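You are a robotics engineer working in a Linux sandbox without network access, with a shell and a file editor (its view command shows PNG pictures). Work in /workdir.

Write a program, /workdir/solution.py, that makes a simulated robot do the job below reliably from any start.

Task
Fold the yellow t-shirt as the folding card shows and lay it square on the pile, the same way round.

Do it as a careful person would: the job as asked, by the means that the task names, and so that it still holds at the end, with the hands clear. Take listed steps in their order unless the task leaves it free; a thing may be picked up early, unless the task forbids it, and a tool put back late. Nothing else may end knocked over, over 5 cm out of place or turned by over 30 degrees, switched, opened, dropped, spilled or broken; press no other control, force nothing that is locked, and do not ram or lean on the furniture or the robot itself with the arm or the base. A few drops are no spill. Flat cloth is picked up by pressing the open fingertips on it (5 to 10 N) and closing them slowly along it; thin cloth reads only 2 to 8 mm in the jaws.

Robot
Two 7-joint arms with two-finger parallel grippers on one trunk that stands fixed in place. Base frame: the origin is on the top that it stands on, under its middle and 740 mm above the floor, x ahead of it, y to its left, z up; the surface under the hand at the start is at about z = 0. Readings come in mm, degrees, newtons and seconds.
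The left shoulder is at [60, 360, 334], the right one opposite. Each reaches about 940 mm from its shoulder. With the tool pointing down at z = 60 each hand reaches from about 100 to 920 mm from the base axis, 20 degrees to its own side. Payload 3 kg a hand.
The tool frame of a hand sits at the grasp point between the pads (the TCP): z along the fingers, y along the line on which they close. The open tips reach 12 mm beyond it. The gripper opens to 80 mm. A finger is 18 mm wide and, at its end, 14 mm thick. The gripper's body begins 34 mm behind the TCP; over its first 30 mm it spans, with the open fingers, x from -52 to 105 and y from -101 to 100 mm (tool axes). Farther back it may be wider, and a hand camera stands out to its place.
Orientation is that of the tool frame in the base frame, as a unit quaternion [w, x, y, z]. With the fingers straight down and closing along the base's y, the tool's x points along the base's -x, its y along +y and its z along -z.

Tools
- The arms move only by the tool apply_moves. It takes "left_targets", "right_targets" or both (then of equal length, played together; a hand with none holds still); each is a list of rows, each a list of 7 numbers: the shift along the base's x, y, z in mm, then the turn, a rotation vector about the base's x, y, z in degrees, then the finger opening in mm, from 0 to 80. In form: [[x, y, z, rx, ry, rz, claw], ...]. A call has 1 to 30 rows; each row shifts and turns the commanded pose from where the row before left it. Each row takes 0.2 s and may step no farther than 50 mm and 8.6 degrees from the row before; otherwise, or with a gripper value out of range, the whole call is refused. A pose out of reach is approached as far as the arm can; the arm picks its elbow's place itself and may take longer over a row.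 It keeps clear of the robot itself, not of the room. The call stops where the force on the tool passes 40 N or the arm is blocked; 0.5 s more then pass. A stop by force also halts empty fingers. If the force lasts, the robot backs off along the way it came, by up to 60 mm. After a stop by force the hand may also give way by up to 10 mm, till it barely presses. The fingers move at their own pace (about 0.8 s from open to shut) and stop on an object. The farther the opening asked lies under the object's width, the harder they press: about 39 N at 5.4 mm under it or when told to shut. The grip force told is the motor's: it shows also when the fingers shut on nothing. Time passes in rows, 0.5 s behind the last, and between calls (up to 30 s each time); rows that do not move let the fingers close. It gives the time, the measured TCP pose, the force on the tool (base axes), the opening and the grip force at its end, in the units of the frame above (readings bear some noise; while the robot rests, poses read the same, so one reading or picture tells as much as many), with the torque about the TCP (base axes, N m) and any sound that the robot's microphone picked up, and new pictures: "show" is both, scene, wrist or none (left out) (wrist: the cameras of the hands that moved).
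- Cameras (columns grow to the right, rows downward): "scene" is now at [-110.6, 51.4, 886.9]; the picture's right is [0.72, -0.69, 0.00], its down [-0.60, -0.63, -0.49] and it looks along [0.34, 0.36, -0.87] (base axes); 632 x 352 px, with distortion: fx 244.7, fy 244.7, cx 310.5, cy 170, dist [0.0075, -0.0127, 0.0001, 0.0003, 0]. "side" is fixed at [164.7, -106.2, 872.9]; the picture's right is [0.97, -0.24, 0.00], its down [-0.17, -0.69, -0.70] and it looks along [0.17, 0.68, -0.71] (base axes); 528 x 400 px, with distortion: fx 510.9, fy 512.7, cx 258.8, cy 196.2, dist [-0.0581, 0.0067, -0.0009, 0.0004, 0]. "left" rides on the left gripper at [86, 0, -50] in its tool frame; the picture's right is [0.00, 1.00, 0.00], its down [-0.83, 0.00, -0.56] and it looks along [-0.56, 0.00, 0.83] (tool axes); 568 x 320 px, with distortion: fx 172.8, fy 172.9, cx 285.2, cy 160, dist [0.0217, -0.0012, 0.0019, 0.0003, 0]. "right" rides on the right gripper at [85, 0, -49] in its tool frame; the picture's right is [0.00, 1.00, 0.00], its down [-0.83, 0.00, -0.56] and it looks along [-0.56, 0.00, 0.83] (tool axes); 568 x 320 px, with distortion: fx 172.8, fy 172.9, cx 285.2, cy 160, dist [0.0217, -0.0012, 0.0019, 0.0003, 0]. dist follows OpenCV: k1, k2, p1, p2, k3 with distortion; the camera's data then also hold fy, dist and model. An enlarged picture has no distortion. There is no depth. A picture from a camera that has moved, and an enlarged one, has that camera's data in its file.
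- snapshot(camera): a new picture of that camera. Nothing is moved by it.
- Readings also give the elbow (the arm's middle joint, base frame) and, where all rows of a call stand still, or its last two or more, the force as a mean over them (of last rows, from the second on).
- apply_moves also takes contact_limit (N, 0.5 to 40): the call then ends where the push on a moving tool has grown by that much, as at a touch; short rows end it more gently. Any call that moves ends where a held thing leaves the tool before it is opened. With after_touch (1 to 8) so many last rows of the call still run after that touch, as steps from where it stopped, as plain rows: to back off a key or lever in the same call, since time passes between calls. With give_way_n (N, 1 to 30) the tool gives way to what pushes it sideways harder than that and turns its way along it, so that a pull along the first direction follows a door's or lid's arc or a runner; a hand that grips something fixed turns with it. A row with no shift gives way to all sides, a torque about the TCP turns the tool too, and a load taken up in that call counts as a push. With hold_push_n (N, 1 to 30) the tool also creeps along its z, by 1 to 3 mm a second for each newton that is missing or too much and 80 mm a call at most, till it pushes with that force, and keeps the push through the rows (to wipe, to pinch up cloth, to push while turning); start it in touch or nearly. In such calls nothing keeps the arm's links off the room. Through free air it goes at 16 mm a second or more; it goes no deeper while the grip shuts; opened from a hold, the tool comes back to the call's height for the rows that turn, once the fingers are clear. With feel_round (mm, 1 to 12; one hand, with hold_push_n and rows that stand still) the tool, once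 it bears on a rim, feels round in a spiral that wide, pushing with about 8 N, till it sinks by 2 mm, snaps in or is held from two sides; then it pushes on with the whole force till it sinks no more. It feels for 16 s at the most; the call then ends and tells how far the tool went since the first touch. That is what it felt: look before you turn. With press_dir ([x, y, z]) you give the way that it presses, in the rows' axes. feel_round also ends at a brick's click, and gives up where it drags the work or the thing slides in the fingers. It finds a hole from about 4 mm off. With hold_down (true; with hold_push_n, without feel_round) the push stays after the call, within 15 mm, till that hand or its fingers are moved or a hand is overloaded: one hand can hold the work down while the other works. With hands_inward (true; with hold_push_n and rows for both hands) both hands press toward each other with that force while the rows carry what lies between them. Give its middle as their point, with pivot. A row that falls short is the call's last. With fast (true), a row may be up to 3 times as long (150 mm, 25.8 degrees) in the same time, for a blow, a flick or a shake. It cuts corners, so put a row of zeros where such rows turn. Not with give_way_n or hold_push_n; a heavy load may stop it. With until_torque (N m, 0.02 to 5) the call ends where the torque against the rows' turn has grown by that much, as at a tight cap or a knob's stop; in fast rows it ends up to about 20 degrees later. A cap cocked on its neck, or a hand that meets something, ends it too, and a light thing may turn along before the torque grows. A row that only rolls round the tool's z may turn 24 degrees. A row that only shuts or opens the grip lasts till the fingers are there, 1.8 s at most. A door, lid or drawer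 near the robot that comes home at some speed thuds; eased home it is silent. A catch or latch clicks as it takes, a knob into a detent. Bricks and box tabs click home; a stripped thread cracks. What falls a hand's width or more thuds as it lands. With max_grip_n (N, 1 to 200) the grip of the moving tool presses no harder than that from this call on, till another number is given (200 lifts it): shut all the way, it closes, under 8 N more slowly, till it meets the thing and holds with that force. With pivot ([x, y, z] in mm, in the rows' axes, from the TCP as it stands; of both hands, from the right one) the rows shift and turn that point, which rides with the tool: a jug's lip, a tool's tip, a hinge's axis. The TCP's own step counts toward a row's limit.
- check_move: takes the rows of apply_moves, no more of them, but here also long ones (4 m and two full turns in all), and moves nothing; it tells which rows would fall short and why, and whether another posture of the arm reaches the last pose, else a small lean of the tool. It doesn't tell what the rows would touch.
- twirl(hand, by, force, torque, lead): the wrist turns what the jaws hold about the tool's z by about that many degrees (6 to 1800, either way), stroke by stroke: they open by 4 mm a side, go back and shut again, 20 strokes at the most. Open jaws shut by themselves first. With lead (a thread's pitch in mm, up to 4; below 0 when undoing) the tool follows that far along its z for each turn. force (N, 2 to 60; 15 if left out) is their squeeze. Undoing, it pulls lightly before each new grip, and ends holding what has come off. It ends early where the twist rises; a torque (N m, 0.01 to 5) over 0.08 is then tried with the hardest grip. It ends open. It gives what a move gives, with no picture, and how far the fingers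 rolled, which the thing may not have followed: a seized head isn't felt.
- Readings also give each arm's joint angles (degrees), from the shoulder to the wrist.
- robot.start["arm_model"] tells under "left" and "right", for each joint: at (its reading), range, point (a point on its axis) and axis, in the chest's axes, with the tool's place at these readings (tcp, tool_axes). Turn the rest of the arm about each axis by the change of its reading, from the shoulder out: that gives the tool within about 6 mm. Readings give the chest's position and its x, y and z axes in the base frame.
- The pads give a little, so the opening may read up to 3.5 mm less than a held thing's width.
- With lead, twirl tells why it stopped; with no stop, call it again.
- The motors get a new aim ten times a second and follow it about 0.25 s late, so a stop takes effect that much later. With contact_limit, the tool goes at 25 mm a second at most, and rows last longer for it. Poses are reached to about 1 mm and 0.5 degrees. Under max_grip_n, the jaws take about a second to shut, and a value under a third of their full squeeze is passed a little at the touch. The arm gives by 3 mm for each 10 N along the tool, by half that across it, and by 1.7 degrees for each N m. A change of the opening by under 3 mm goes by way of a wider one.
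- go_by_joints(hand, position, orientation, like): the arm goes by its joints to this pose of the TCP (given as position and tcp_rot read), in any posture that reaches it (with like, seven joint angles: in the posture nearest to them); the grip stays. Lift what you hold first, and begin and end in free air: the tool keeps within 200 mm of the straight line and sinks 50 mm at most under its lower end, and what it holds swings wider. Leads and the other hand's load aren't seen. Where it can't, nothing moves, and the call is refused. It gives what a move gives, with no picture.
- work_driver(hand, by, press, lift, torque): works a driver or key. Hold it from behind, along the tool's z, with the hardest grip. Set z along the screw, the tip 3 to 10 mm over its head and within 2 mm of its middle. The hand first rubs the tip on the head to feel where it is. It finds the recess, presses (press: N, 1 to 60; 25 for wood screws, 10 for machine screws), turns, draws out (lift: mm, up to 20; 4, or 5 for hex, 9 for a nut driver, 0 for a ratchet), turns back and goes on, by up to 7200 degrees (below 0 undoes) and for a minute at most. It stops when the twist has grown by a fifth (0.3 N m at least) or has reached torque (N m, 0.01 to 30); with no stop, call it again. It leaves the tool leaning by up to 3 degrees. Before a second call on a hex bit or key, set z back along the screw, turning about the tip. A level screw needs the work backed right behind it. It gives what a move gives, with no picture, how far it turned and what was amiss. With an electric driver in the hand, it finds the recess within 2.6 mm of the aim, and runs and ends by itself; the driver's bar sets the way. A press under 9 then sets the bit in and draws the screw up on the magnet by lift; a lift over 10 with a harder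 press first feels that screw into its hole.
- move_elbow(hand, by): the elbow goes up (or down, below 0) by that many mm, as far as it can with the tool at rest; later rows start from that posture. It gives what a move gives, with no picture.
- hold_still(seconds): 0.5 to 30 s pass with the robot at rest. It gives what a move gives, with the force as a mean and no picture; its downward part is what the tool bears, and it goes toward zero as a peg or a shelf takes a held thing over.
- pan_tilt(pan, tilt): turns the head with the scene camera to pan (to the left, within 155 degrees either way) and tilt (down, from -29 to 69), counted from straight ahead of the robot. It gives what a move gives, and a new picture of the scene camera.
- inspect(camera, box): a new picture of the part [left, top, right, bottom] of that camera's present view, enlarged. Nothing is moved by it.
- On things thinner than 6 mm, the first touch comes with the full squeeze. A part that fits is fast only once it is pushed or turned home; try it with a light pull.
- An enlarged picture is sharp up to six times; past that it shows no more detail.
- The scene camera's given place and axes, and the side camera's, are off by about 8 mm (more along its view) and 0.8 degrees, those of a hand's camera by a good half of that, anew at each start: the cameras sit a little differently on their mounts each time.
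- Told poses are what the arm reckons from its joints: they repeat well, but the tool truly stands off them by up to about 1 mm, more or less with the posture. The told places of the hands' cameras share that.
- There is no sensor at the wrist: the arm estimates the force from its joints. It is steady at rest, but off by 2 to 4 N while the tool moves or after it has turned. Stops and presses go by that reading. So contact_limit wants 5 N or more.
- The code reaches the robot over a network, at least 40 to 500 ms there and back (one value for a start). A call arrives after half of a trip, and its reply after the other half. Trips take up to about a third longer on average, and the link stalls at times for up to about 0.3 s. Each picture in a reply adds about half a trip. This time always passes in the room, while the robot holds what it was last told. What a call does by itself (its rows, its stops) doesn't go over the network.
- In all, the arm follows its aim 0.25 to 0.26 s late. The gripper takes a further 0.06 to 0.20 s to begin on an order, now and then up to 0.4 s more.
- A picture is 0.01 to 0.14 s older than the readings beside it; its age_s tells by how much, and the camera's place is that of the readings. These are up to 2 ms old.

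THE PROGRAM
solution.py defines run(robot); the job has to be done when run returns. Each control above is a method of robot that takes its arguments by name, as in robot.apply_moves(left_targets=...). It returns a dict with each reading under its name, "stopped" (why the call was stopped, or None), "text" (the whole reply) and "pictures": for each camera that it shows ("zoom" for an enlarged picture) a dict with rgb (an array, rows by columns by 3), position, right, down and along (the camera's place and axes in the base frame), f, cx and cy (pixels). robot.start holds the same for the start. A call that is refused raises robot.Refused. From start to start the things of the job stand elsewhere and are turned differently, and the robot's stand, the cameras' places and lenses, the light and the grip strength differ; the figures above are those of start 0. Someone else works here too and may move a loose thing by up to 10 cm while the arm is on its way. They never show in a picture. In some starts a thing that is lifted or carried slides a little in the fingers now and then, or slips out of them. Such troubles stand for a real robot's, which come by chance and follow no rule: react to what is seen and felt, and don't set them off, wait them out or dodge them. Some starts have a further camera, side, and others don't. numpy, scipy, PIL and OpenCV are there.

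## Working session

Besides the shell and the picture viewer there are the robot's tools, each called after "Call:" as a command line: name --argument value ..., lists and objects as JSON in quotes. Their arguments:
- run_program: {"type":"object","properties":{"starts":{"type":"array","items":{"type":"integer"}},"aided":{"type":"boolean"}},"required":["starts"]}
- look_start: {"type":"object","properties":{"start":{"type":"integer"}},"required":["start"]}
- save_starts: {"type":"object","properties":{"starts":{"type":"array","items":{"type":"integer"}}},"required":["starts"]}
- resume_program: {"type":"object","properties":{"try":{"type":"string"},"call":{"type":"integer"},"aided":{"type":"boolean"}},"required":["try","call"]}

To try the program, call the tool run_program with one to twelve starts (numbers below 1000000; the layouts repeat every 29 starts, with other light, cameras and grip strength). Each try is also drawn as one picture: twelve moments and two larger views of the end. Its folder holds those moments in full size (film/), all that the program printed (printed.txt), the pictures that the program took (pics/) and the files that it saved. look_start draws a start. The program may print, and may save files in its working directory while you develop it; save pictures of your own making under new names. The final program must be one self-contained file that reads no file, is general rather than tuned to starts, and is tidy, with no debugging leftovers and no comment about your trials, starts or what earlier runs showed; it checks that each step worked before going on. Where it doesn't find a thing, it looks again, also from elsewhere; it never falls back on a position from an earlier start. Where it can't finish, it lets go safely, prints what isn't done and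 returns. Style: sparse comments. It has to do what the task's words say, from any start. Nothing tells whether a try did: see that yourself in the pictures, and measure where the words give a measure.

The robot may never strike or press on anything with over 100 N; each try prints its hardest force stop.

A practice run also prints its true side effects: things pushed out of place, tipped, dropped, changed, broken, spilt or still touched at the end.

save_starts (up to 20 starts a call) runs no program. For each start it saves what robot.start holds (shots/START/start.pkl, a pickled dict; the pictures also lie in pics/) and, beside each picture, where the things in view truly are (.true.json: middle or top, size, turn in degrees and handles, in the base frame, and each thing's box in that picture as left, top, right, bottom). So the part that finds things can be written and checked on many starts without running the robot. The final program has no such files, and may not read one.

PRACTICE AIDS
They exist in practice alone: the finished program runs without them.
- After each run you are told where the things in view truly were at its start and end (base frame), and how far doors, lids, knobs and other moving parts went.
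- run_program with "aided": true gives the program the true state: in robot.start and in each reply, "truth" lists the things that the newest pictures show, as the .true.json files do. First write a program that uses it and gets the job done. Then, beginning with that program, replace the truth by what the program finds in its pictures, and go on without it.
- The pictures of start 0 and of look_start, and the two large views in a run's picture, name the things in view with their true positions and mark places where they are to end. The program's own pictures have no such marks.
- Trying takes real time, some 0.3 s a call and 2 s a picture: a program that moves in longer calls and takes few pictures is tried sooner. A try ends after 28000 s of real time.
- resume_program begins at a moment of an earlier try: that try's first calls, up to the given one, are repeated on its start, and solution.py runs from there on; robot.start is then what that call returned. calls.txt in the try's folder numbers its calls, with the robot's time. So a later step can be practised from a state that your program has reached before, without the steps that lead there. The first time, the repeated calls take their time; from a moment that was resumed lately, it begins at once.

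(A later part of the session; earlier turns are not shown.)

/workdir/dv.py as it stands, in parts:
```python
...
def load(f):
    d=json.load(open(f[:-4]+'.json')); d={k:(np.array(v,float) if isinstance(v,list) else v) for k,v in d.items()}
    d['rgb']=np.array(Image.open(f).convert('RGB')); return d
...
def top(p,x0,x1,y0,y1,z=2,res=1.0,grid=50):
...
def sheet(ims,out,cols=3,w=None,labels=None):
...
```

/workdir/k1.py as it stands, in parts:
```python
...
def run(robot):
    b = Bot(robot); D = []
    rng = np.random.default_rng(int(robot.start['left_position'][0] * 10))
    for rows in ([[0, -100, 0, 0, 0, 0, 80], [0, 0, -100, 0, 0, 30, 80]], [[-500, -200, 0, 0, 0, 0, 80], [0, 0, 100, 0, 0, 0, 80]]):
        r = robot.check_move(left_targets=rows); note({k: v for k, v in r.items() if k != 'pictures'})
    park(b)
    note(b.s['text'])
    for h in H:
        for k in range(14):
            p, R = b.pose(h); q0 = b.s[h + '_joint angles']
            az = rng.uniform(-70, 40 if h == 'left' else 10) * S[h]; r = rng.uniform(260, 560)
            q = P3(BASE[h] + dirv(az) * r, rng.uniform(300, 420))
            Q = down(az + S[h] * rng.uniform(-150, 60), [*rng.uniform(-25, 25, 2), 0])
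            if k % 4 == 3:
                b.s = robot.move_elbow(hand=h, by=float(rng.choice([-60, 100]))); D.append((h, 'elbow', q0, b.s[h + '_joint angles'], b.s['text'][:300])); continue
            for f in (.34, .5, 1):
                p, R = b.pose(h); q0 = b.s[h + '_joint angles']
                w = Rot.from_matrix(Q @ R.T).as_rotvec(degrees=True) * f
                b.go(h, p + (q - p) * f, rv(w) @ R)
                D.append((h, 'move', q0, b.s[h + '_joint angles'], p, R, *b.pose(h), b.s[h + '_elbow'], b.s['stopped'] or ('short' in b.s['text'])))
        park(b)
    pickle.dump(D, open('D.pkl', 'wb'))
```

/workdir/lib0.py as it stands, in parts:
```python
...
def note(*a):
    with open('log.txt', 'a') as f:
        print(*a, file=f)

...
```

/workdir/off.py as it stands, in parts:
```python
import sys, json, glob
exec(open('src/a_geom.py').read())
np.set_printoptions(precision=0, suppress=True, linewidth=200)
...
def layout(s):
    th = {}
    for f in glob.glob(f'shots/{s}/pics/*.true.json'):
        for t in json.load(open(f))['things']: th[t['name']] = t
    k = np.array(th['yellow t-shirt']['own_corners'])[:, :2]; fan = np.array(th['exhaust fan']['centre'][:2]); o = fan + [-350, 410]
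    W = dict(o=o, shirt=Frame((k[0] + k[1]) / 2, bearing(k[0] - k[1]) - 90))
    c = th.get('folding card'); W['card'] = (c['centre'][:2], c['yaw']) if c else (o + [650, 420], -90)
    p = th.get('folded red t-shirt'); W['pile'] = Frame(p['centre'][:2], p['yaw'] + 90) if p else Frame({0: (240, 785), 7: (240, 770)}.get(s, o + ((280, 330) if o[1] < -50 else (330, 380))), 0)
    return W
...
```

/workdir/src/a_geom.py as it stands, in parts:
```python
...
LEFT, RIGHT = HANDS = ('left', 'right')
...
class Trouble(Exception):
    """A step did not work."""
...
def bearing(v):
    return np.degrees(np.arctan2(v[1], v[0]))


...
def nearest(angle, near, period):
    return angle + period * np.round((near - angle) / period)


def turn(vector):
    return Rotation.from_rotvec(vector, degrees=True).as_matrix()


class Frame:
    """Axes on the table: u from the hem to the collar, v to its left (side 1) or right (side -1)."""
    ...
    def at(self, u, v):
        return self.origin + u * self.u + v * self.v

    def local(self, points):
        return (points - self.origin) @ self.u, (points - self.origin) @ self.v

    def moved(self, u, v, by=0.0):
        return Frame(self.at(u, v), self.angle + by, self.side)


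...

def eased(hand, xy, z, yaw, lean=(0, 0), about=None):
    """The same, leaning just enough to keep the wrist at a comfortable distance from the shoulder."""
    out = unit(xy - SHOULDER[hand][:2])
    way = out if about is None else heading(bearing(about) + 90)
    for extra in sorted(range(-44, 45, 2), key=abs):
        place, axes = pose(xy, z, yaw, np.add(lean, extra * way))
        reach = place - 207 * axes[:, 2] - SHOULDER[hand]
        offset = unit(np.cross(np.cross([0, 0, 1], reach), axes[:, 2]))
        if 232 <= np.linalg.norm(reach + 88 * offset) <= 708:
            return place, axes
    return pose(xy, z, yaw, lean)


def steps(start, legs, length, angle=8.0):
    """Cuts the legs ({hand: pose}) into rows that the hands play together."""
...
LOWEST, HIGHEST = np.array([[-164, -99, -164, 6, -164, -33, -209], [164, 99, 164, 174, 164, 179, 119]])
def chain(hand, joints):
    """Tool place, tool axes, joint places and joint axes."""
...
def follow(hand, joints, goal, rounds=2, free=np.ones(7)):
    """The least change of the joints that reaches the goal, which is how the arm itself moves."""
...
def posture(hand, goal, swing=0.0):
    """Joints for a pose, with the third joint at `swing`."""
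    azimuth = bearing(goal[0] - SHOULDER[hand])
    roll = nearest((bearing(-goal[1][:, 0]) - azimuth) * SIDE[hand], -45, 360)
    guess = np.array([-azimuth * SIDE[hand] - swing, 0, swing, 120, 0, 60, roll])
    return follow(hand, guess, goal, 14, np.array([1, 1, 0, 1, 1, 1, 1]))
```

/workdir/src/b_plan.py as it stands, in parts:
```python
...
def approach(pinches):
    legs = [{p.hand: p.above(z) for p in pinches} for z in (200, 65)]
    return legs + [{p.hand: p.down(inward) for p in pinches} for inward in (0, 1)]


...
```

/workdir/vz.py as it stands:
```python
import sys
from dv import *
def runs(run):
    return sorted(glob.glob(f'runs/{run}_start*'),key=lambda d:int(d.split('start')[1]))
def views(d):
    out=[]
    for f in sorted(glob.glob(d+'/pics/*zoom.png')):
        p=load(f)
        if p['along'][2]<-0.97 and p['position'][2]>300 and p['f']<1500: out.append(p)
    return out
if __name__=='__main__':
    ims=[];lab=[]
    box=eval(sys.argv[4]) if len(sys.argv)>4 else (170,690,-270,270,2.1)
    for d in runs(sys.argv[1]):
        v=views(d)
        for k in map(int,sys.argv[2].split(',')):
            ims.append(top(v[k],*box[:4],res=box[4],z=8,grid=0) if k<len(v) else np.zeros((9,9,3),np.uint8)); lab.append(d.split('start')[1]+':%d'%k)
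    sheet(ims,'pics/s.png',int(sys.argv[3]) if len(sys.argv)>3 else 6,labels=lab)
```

View /workdir/pics/s.png

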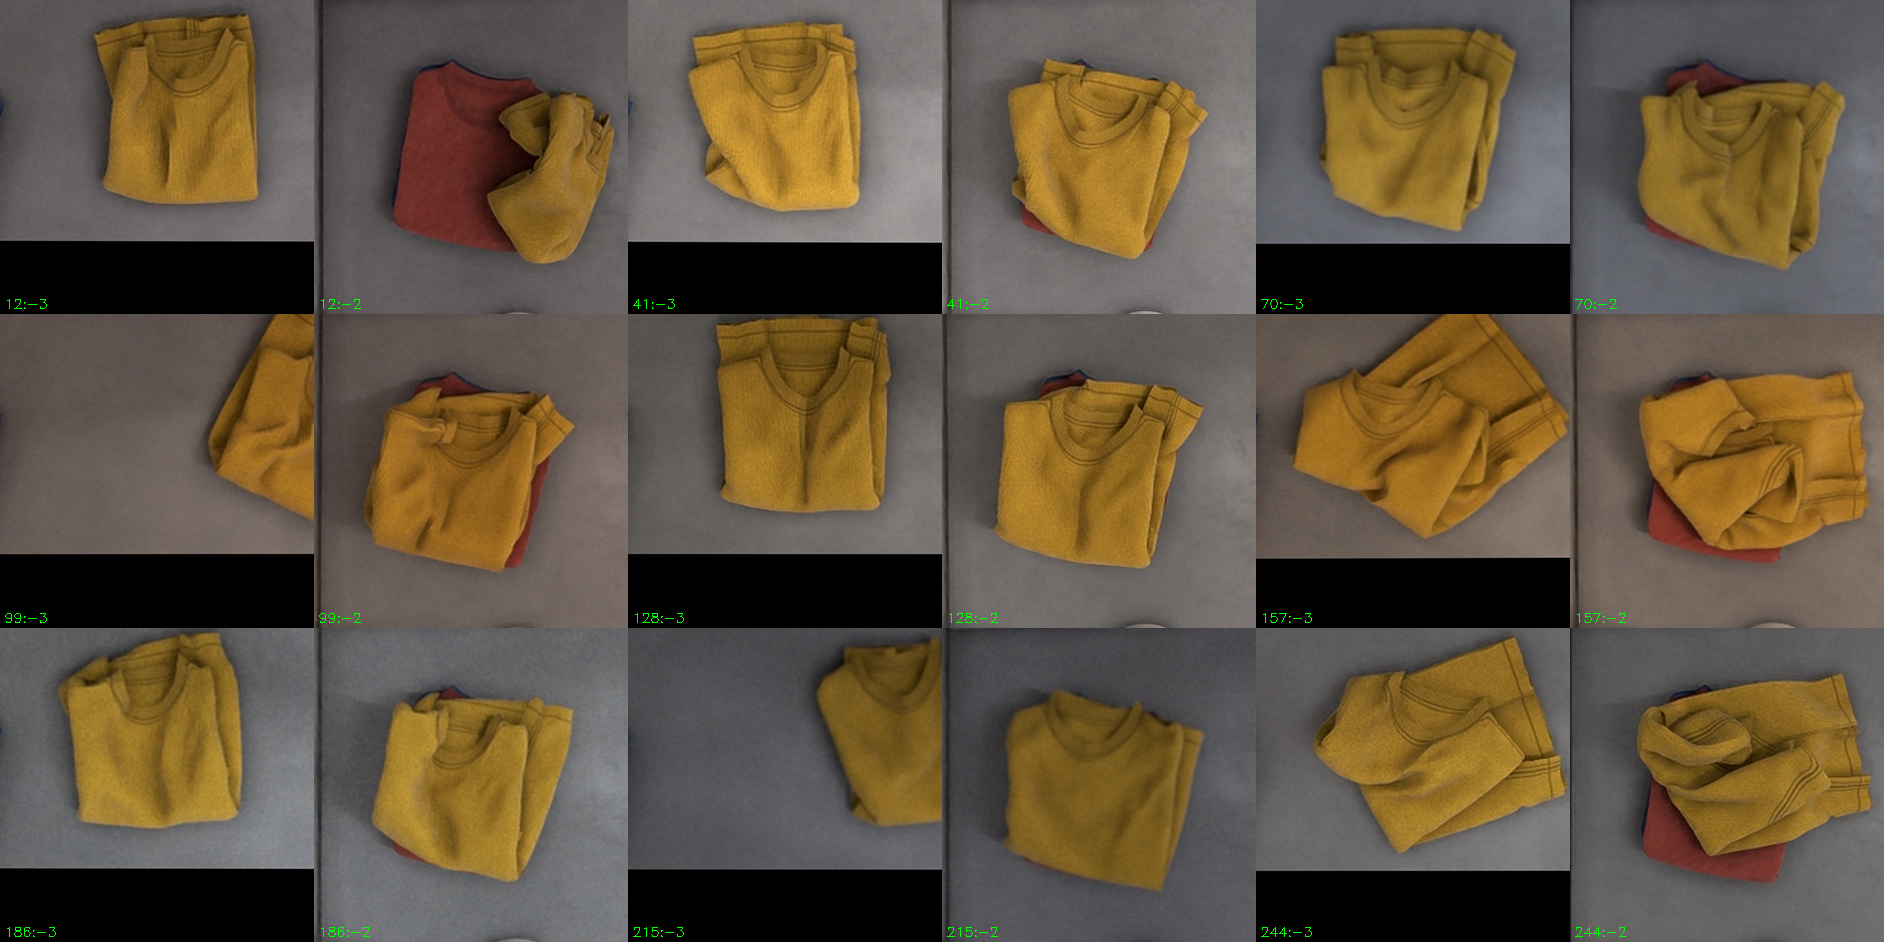

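```bash
cd /workdir && cat >> src/a_geom.py <<'EOF'


def best_swing(hand, legs, widest):
    """The swing that keeps the elbow off the trunk and inside `widest`, and the joints off their ends."""
    def cost(swing):
        goal, joints, worst = legs[0][hand], posture(hand, legs[0][hand], swing), 0.0
        for row in [np.zeros(6)] + steps(legs[0], legs[1:], 60, 20)[hand]:
            goal = goal[0] + row[:3], turn(row[3:]) @ goal[1]
            joints = follow(hand, joints, goal)
            elbow = chain(hand, joints)[2][3]
            worst = max(worst, elbow[1] - widest, 200 - np.linalg.norm(elbow[:2] - [-100, 0]),
                        12 * (3 - min((joints - LOWEST).min(), (HIGHEST - joints).min())))
        return worst + abs(swing) / 5
    return min(range(-60, 61, 15), key=cost)
EOF
cat > src/c_arms.py <<'EOF'


# ---------------------------------------------------------------- moving

class Arms:
    def __init__(self, robot):
        self.robot, self.now = robot, robot.start
        self.gap = dict.fromkeys(HANDS, 80.0)
        self.widest = 405.0

    def pose(self, hand):
        return np.array(self.now[hand + '_position'], float), Rotation.from_quat(np.roll(self.now[hand + '_tcp_rot'], -1)).as_matrix()

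    def holds(self, hand):
        return self.now[hand + '_finger_gap'] > 1.3

    def play(self, rows, **options):
        for first in range(0, len(next(iter(rows.values()))), 30):
            targets = {h + '_targets': [[float(x) for x in row] for row in r[first:first + 30]] for h, r in rows.items()}
            self.now = self.robot.apply_moves(**targets, **options)
            if self.now['stopped'] or 'short by' in self.now['text']:
                note('!!', [l[:230] for l in self.now['text'].split('\n') if 'short' in l or 'stopped' in l], *[(self.now[h + '_position'], self.now[h + '_joint angles']) for h in rows])  # dbg
                raise Trouble(self.now['stopped'] or 'a pose is out of reach')

    def move(self, legs, length=45.0, **options):
        rows = steps({h: self.pose(h) for h in legs[0]}, legs, length)
        self.play({h: [[*row, self.gap[h]] for row in rows[h]] for h in rows}, **options)

    def grip(self, hands, gap, rows=2, **options):
        self.gap.update(dict.fromkeys(hands, gap))
        self.play({h: [[0] * 6 + [gap]] * rows for h in hands}, **options)

    def shift(self, hands, by, length=45.0):
        self.move([{h: (self.pose(h)[0] + by, self.pose(h)[1]) for h in hands}], length)

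    def rise(self, hands, z=200):
        """Straight up, while the tool comes upright."""
        low = {h: self.pose(h) for h in hands if self.pose(h)[0][2] < z - 10}
        if low:
            self.move([{h: eased(h, p[:2], max(p[2], height), yaw_of(axes)) for h, (p, axes) in low.items()} for height in (.7 * z, z)])

    def travel(self, hand, legs):
        """Goes to the first of the legs, in a posture that suits them all."""
        goal = legs[0][hand]
        swing = best_swing(hand, [{hand: leg[hand]} for leg in legs], self.widest)
        try:
            self.now = self.robot.go_by_joints(hand=hand, position=goal[0].tolist(), like=posture(hand, goal, swing).tolist(),
                                               orientation=np.roll(Rotation.from_matrix(goal[1]).as_quat(), 1).tolist())
        except self.robot.Refused as e:
            note('!! refused', hand, e, goal[0], self.now[hand + '_joint angles'])  # dbg
            self.move([{hand: goal}])
        if self.now['stopped']:
            note('!! travel', hand, self.now['stopped'], goal[0], self.now[hand + '_joint angles'])  # dbg
            raise Trouble(self.now['stopped'])

    def park_right(self):
        place = pose([400, -430], 400, 0)
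        if np.linalg.norm(self.pose(RIGHT)[0] - place[0]) > 30:
            self.travel(RIGHT, [{RIGHT: place}])

    def look(self, xy):
        """A picture from straight above the place."""
        self.rise(HANDS)
        self.park_right()
        if self.gap[LEFT] < 60:
            self.grip([LEFT], 80)
        self.travel(LEFT, [{LEFT: eased(LEFT, np.array([np.clip(xy[0] + 57, 300, 540), xy[1]]), 400, 0, (-25, 0))}])
        height, width = self.robot.start['pictures'][LEFT]['rgb'].shape[:2]
        box = [int(share * size) for share, size in zip((.27, .08, .73, .78), (width, height) * 2)]
        return self.robot.inspect(camera=LEFT, box=box)['pictures']['zoom']

    def pinch(self, pinches, push=9):
        """Presses the open fingertips on the cloth and shuts them along it, the inner one staying where it is."""
        hands = [p.hand for p in pinches]
        for _ in range(3):
            self.gap.update({p.hand: p.gap for p in pinches})
            self.move(approach(pinches)[1:3])
            self.play({p.hand: [[0] * 6 + [p.gap]] * 4 for p in pinches}, hold_push_n=push)
            z0 = [self.now[h + '_position'][2] for h in hands]  # dbg
            self.gap.update(dict.fromkeys(hands, 0))
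            self.play({p.hand: [[*(-p.out * p.gap / 6), 0, 0, 0, 0, p.gap * left / 3] for left in (2, 1, 0)] + [[0] * 7] * 2
                       for p in pinches}, hold_push_n=push)
            note(' shut', z0, [self.now[h + '_finger_gap'] for h in hands])  # dbg
            if all(self.holds(h) for h in hands):
                return
            self.play({p.hand: [[*(p.out * p.gap / 4), 0, 0, 0, 0, p.gap * part] for part in (.5, 1)] for p in pinches})
            for p in pinches:
                p.depth, p.gap = p.depth + 2, p.gap + 6
        raise Trouble('the fingers get no hold of the cloth')
EOF
python - <<'EOF'
s=open('/workdir/src/a_geom.py').read()
s=s.replace('''def eased(''','''def yaw_of(axes):
    return bearing(axes[:, 1]) - 90


def eased(''')
s=s.replace("roll = nearest((bearing(-goal[1][:, 0]) - azimuth)","roll = nearest((yaw_of(goal[1]) - azimuth)")
open('/workdir/src/a_geom.py','w').write(s)
EOF
cat > src/d_see.py <<'EOF'


# ---------------------------------------------------------------- seeing

def yellow(rgb):
    r, g, b = np.moveaxis(rgb.astype(float), -1, 0)
    return (r > 1.7 * b + 10) & (g > .55 * r) & (g > 1.45 * b) & (r > 40)


def red(rgb):
    r, g, b = np.moveaxis(rgb.astype(float), -1, 0)
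    return (r > 1.7 * g + 5) & (r > 1.3 * b) & (g < 1.45 * b + 5) & (r > 35)


def patch(picture, colour, z, cell=1.5):
    """The largest patch of that colour, seen on a level plane at height z, as a grid of points."""
    xs, ys = np.meshgrid(np.arange(60, 860, cell), np.arange(-600, 1050, cell), indexing='ij')
    rays = np.stack([xs, ys, np.full_like(xs, z)], -1) - picture['position']
    depth = np.maximum(rays @ np.asarray(picture['along']), 1e-3)
    columns, rows = [np.clip(picture[c] + picture['f'] * (rays @ np.asarray(picture[a])) / depth, -9, 9999).astype(np.float32)
                     for c, a in (('cx', 'right'), ('cy', 'down'))]
    mask = colour(cv2.remap(np.ascontiguousarray(picture['rgb']), columns, rows, cv2.INTER_LINEAR)).astype(np.uint8)
    mask = cv2.morphologyEx(cv2.morphologyEx(mask, cv2.MORPH_OPEN, np.ones((3, 3))), cv2.MORPH_CLOSE, np.ones((3, 3)))
    contours = cv2.findContours(mask, cv2.RETR_EXTERNAL, cv2.CHAIN_APPROX_NONE)[0]
    mask[:] = 0
    if contours:
        cv2.drawContours(mask, [max(contours, key=cv2.contourArea)], -1, 1, -1)
    return Patch(np.stack([xs[mask > 0], ys[mask > 0]], 1), cell)


class Patch:
    def __init__(self, points, cell):
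        self.points, self.area = points, len(points) * cell ** 2

    @property
    def middle(self):
        return self.points.mean(0)

    def rim(self, frame, places, across=True):
        """Lowest and highest v at each u of `places`, or lowest and highest u at each v."""
        along, other = frame.local(self.points)[::1 if across else -1]
        bands = [other[np.abs(along - place) < 5] for place in places]
        if min(map(len, bands)) == 0:
            raise Trouble('the shirt has not the shape that it should have')
        return np.array([np.percentile(band, [.3, 99.7]) for band in bands]).T

    def bounds(self, frame):
        return np.percentile(frame.local(self.points), [.2, 99.8], axis=1).T

    def squared(self, angle, side=1, spread=20):
        """A frame about its middle, turned from `angle` so that the box around the patch is smallest."""
        frames = [Frame(self.middle, angle + by, side) for by in np.arange(-spread, spread + 1)]
        sample = Patch(self.points[::7], 1)
        return min(frames, key=lambda f: np.prod(np.diff(np.percentile(f.local(sample.points), [1.5, 98.5], axis=1), axis=0)))

    def aligned(self, frame, first, last, weights):
        """The frame turned along the side edges (weighted low v, high v), between two shares of the length."""
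        for _ in range(2):
            places = np.interp(np.linspace(first, last, 14), [0, 1], self.bounds(frame)[0])
            line = np.dot(weights, self.rim(frame, places))
            slope = np.median([(line[j] - line[i]) / (places[j] - places[i]) for i in range(14) for j in range(i + 4, 14)])
            frame = frame.moved(0, 0, frame.side * np.degrees(np.arctan(slope)))
        return frame


def spread_frame(cloth):
    """Frame of the spread shirt, from the middle of its hem; v points to the side that is lifted."""
    def hem_length(frame):
        u = frame.local(cloth.points)[0]
        return np.sum(u < np.percentile(u, .05) + 10)
    frame = max((Frame(cloth.middle, angle, -1) for angle in range(-40, 41, 2)), key=hem_length)
    frame = cloth.aligned(frame, .06, .45, (.5, .5))
    start = cloth.bounds(frame)[0, 0]
    return frame.moved(start, cloth.rim(frame, start + np.arange(30, 200, 20)).mean())


def box_frame(cloth, angle):
    """Frame about the middle of a folded shirt, and its length and width."""
    frame = cloth.aligned(cloth.squared(angle), .12, .8, (.5, .5))
    (start, end), _ = cloth.bounds(frame)
    low, high = np.median(cloth.rim(frame, np.linspace(start + 25, end - 45, 9)), axis=1)
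    return frame.moved((start + end) / 2, (low + high) / 2), np.array([end - start, high - low])


def pile_frame(pile):
    """Frame of the top shirt of the pile, with u towards the end where the shoulders slope away from the collar."""
    def filled(frame):
        u = frame.local(pile.points)[0]
        return np.sum(u > u.max() - 20)
    square = pile.squared(0, spread=45)
    return box_frame(pile, min((square.moved(0, 0, by) for by in (0, 90, 180, -90)), key=filled).angle)
EOF
cat > t1.py <<'EOF'
from vz import *
exec(open('src/a_geom.py').read()); exec(open('src/d_see.py').read())
import pickle,time
np.set_printoptions(precision=0,suppress=True)
for s in range(29):
    st=pickle.load(open(f'shots/{s}/start.pkl','rb')); o=[]
    for k,p in st['pictures'].items():
        y=patch(p,yellow,2,4); r=patch(p,red,40,4)
        o.append(f"{k[:2]} {y.area/1e3:.0f}{y.middle if y.area else ''} r{r.area/1e3:.0f}{r.middle if r.area>5e3 else ''}")
    print(s,st['pictures']['left']['rgb'].shape[:2],round(st['pictures']['left']['f']),' | '.join(o))
for d in runs('024')+runs('023')[:0]:
    for v in views(d):
        r=patch(v,red,42)
        if r.area>30e3: f,sz=pile_frame(r); print(d,r.area,f.origin,round(f.angle,1),sz)
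EOF
time python t1.py
```

```text
0 (320, 568) 173 sc 149[456. 436.] r27[283. 769.] | ri 65[534. 400.] r1 | le 168[436. 452.] r36[280. 790.] | si 157[421. 452.] r31[258. 761.]
1 (320, 568) 173 sc 46[340. 364.] r34[243. 601.] | ri 84[536. 314.] r0 | le 135[449. 295.] r11[305. 596.] | si 143[434. 299.] r1
2 (320, 568) 173 sc 93[411. -66.] r2 | ri 88[527.   6.] r0 | le 102[513. -10.] r7[419. 387.] | si 157[428.  -6.] r36[342. 373.]
3 (320, 568) 173 sc 162[450. -95.] r36[286. 229.] | ri 119[493. -91.] r0 | le 70[ 548. -104.] r0 | si 155[443. -86.] r19[279. 257.]
4 (320, 568) 173 sc 162[433. 107.] r26[303. 450.] | ri 47[569.  89.] r0 | le 92[525.  98.] r0 | si 156[426. 102.] r37[288. 433.]
5 (320, 568) 173 sc 159[413.  -8.] r35[313. 364.] | ri 116[487.  13.] r0 | le 59[550.  -8.] r0 | si 149[430.   4.] r34[333. 357.]
6 (320, 568) 173 sc 146[443. 203.] r5[221. 596.] | ri 89[521. 208.] r0 | le 121[497. 197.] r4 | si 153[414. 192.] r5
7 (320, 568) 173 sc 158[393. 426.] r36[262. 836.] | ri 41[532. 372.] r2 | le 122[451. 425.] r15[330. 847.] | si 159[401. 427.] r0
8 (320, 568) 173 sc 115[386. -19.] r0 | ri 103[502.  11.] r0 | le 109[490.   7.] r28[431. 399.] | si 150[418.  -2.] r27[392. 377.]
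9 (320, 568) 173 sc 148[415. 318.] r0 | ri 96[519. 316.] r1 | le 143[452. 293.] r9[284. 607.] | si 148[427. 294.] r4
10 (320, 568) 173 sc 156[425.  -1.] r35[326. 366.] | ri 120[491.   7.] r0 | le 61[559.   9.] r0 | si 113[419. -27.] r5[355. 449.]
11 (320, 568) 173 sc 157[406.   3.] r35[324. 390.] | ri 94[527.  -3.] r0 | le 51[559.  42.] r0 | si 157[412.   7.] r11[365. 434.]
12 (320, 568) 173 sc 86[410. -71.] r10[407. 438.] | ri 65[560.  -1.] r0 | le 89[527.  -6.] r1 | si 143[453.   9.] r36[340. 402.]
13 (320, 568) 173 sc 157[428.  -1.] r35[340. 369.] | ri 83[529.   2.] r0 | le 91[520.   5.] r8[433. 367.] | si 139[442.  20.] r35[346. 366.]
14 (320, 568) 173 sc 141[420. 220.] r17[245. 495.] | ri 114[493. 204.] r0 | le 130[462. 200.] r9[315. 549.] | si 146[433. 212.] r10[275. 497.]
15 (320, 568) 173 sc 161[430. -14.] r12[328. 339.] | ri 69[553.  -9.] r0 | le 64[548.  14.] r2 | si 115[390.  45.] r36[375. 387.]
16 (320, 568) 173 sc 127[430. -36.] r26[334. 405.] | ri 98[496. -10.] r0 | le 99[508.  -5.] r7[414. 369.] | si 134[450.  36.] r36[338. 379.]
17 (320, 568) 173 sc 120[ 391. -141.] r14[226. 153.] | ri 91[ 520. -121.] r0 | le 40[ 580. -119.] r0 | si 128[ 449. -109.] r1
18 (320, 568) 173 sc 150[425. 195.] r3 | ri 98[519. 210.] r0 | le 135[467. 196.] r13[318. 558.] | si 111[371. 208.] r6[237. 418.]
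19 (320, 568) 173 sc 162[444. 202.] r10[290. 564.] | ri 68[538. 200.] r0 | le 155[452. 185.] r12[278. 556.] | si 125[432. 236.] r36[218. 543.]
20 (320, 568) 173 sc 155[408. 217.] r1 | ri 103[512. 214.] r0 | le 170[429. 187.] r20[259. 566.] | si 157[423. 209.] r20[248. 547.]
21 (320, 568) 173 sc 111[488. 267.] r26[257. 617.] | ri 119[489. 312.] r0 | le 121[487. 306.] r4 | si 157[436. 300.] r3
22 (320, 568) 173 sc 155[428. -12.] r34[335. 372.] | ri 56[555. -30.] r0 | le 80[535.  -8.] r0 | si 151[422.  -5.] r2
23 (320, 568) 173 sc 163[435.  24.] r37[333. 432.] | ri 97[513.   6.] r0 | le 71[542. -11.] r0 | si 150[429. -14.] r34[340. 371.]
24 (320, 568) 173 sc 156[428.  -1.] r31[319. 371.] | ri 93[514.  13.] r0 | le 70[547.  -4.] r0 | si 153[416.  -9.] r33[298. 363.]
25 (320, 568) 173 sc 106[410.  17.] r14[290. 518.] | ri 94[523. 104.] r0 | le 110[501.  93.] r5[386. 480.] | si 145[446. 104.] r34[296. 462.]
26 (320, 568) 173 sc 156[422. -95.] r35[273. 239.] | ri 86[ 523. -114.] r0 | le 48[565. -96.] r0 | si 91[476. -29.] r38[273. 250.]
27 (320, 568) 173 sc 126[417. 211.] r21[255. 477.] | ri 113[514. 183.] r0 | le 132[482. 169.] r8[333. 510.] | si 144[460. 187.] r24[276. 484.]
28 (320, 568) 173 sc 165[439. 216.] r21[308. 572.] | ri 89[523. 216.] r0 | le 133[459. 204.] r15[320. 539.] | si 148[420. 193.] r23[241. 530.]
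runs/024_start12 31173.75 [339. 404.] 74.9 [181. 202.]
runs/024_start12 31603.5 [338. 402.] 77.2 [181. 203.]
runs/024_start41 30557.25 [342. 403.] 72.2 [184. 197.]
runs/024_start41 31146.75 [340. 401.] 76.5 [180. 200.]
runs/024_start99 31677.75 [349. 405.] 65.8 [201. 201.]
runs/024_start99 31959.0 [350. 406.] 65.3 [203. 201.]
runs/024_start128 31277.25 [342. 409.] 73.5 [186. 202.]
runs/024_start128 30708.0 [341. 406.] 77.9 [180. 204.]
runs/024_start157 30924.0 [348. 402.] 66.1 [200. 199.]
runs/024_start157 31261.5 [342. 406.] 73.3 [185. 203.]
runs/024_start186 30235.5 [349. 404.] 62.6 [206. 191.]
runs/024_start186 30564.0 [351. 402.] 60.1 [210. 190.]
runs/024_start186 34067.25 [340. 416.] -11.7 [206. 170.]
runs/024_start215 30420.0 [335. 405.] 73.5 [180. 198.]
runs/024_start215 30768.75 [335. 405.] 74.7 [179. 200.]
runs/024_start215 34771.5 [336. 408.] -12.5 [207. 172.]
runs/024_start244 36789.75 [341. 420.] -12.2 [212. 178.]
runs/024_start273 30501.0 [345. 407.] 75.1 [181. 198.]
runs/024_start273 30539.25 [344. 407.] 76.2 [180. 199.]
runs/024_start273 34798.5 [348. 410.] -11.5 [206. 173.]
runs/024_start302 30773.25 [344. 409.] 75.6 [181. 201.]
runs/024_start302 30714.75 [350. 406.] 65.4 [203. 196.]
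runs/024_start302 35574.75 [345. 412.] -11.8 [209. 175.]
runs/024_start331 30564.0 [344. 411.] 69.5 [193. 198.]
runs/024_start331 35705.25 [341. 415.] -11.9 [210. 175.]
real	0m6.046s
user	0m5.471s
sys	0m0.622s
```

```bash
cd /workdir && python - <<'EOF'
from vz import *
exec(open('src/a_geom.py').read()); exec(open('src/d_see.py').read())
for s in (12,8,21,3):
    seen=set()
    for f in glob.glob(f'shots/{s}/pics/*.true.json'):
        for t in json.load(open(f))['things']:
            if 'folded' in t['name'] and t['name'] not in seen: seen.add(t['name']); print(s,{k:v for k,v in t.items() if k!='box'})
ims=[]
for s in (244,215,331):
  for v in views(f'runs/024_start{s}'):
    r=patch(v,red,35)
    if r.area>35.5e3:
        im=top(v,342-160,342+160,416-160,416+160,res=.6,z=35,grid=0); f=Frame([342,416],-12)
        P=np.array([f.at(a*114.5,b*94.5) for a,b in((1,1),(1,-1),(-1,-1),(-1,1))]); px=lambda P:np.stack([(576-P[:,1])/.6,(502-P[:,0])/.6],1).astype(np.int32)
        cv2.polylines(im,[px(P)],True,(0,255,0)); q=px(r.points[::3]); q=q[(q.min(1)>=0)&(q.max(1)<533)]; im[q[:,1],q[:,0]]=255; ims.append(im); print(v['position'])
sheet(ims,'pics/s.png',3)
EOF
```

```text
12 {'name': 'folded red t-shirt', 'centre': [342.0, 416.0, 31.0], 'size': [189.0, 229.0, 21.0], 'yaw': -102.0, 'tilt': 0, 'foot_top_z': [21.0, 42.0]}
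12 {'name': 'folded blue t-shirt', 'centre': [351.0, 415.0, 10.0], 'size': [189.0, 229.0, 21.0], 'yaw': -105.0, 'tilt': 0, 'foot_top_z': [-2.0, 22.0]}
8 {'name': 'folded red t-shirt', 'centre': [422.0, 392.0, 31.0], 'size': [189.0, 229.0, 21.0], 'yaw': -78.0, 'tilt': 0, 'foot_top_z': [21.0, 42.0]}
8 {'name': 'folded blue t-shirt', 'centre': [432.0, 404.0, 10.0], 'size': [189.0, 229.0, 21.0], 'yaw': -81.0, 'tilt': 0, 'foot_top_z': [-2.0, 22.0]}
21 {'name': 'folded red t-shirt', 'centre': [260.0, 601.0, 31.0], 'size': [189.0, 229.0, 21.0], 'yaw': -119.0, 'tilt': 0, 'foot_top_z': [21.0, 42.0]}
21 {'name': 'folded blue t-shirt', 'centre': [268.0, 604.0, 10.0], 'size': [189.0, 229.0, 21.0], 'yaw': -122.0, 'tilt': 0, 'foot_top_z': [-2.0, 22.0]}
3 {'name': 'folded red t-shirt', 'centre': [273.0, 223.0, 31.0], 'size': [189.0, 229.0, 21.0], 'yaw': -96.0, 'tilt': 0, 'foot_top_z': [21.0, 42.0]}
[462.3 100.1 481.8]
[462.4  99.5 482.1]
[463.7 100.9 482.4]
```

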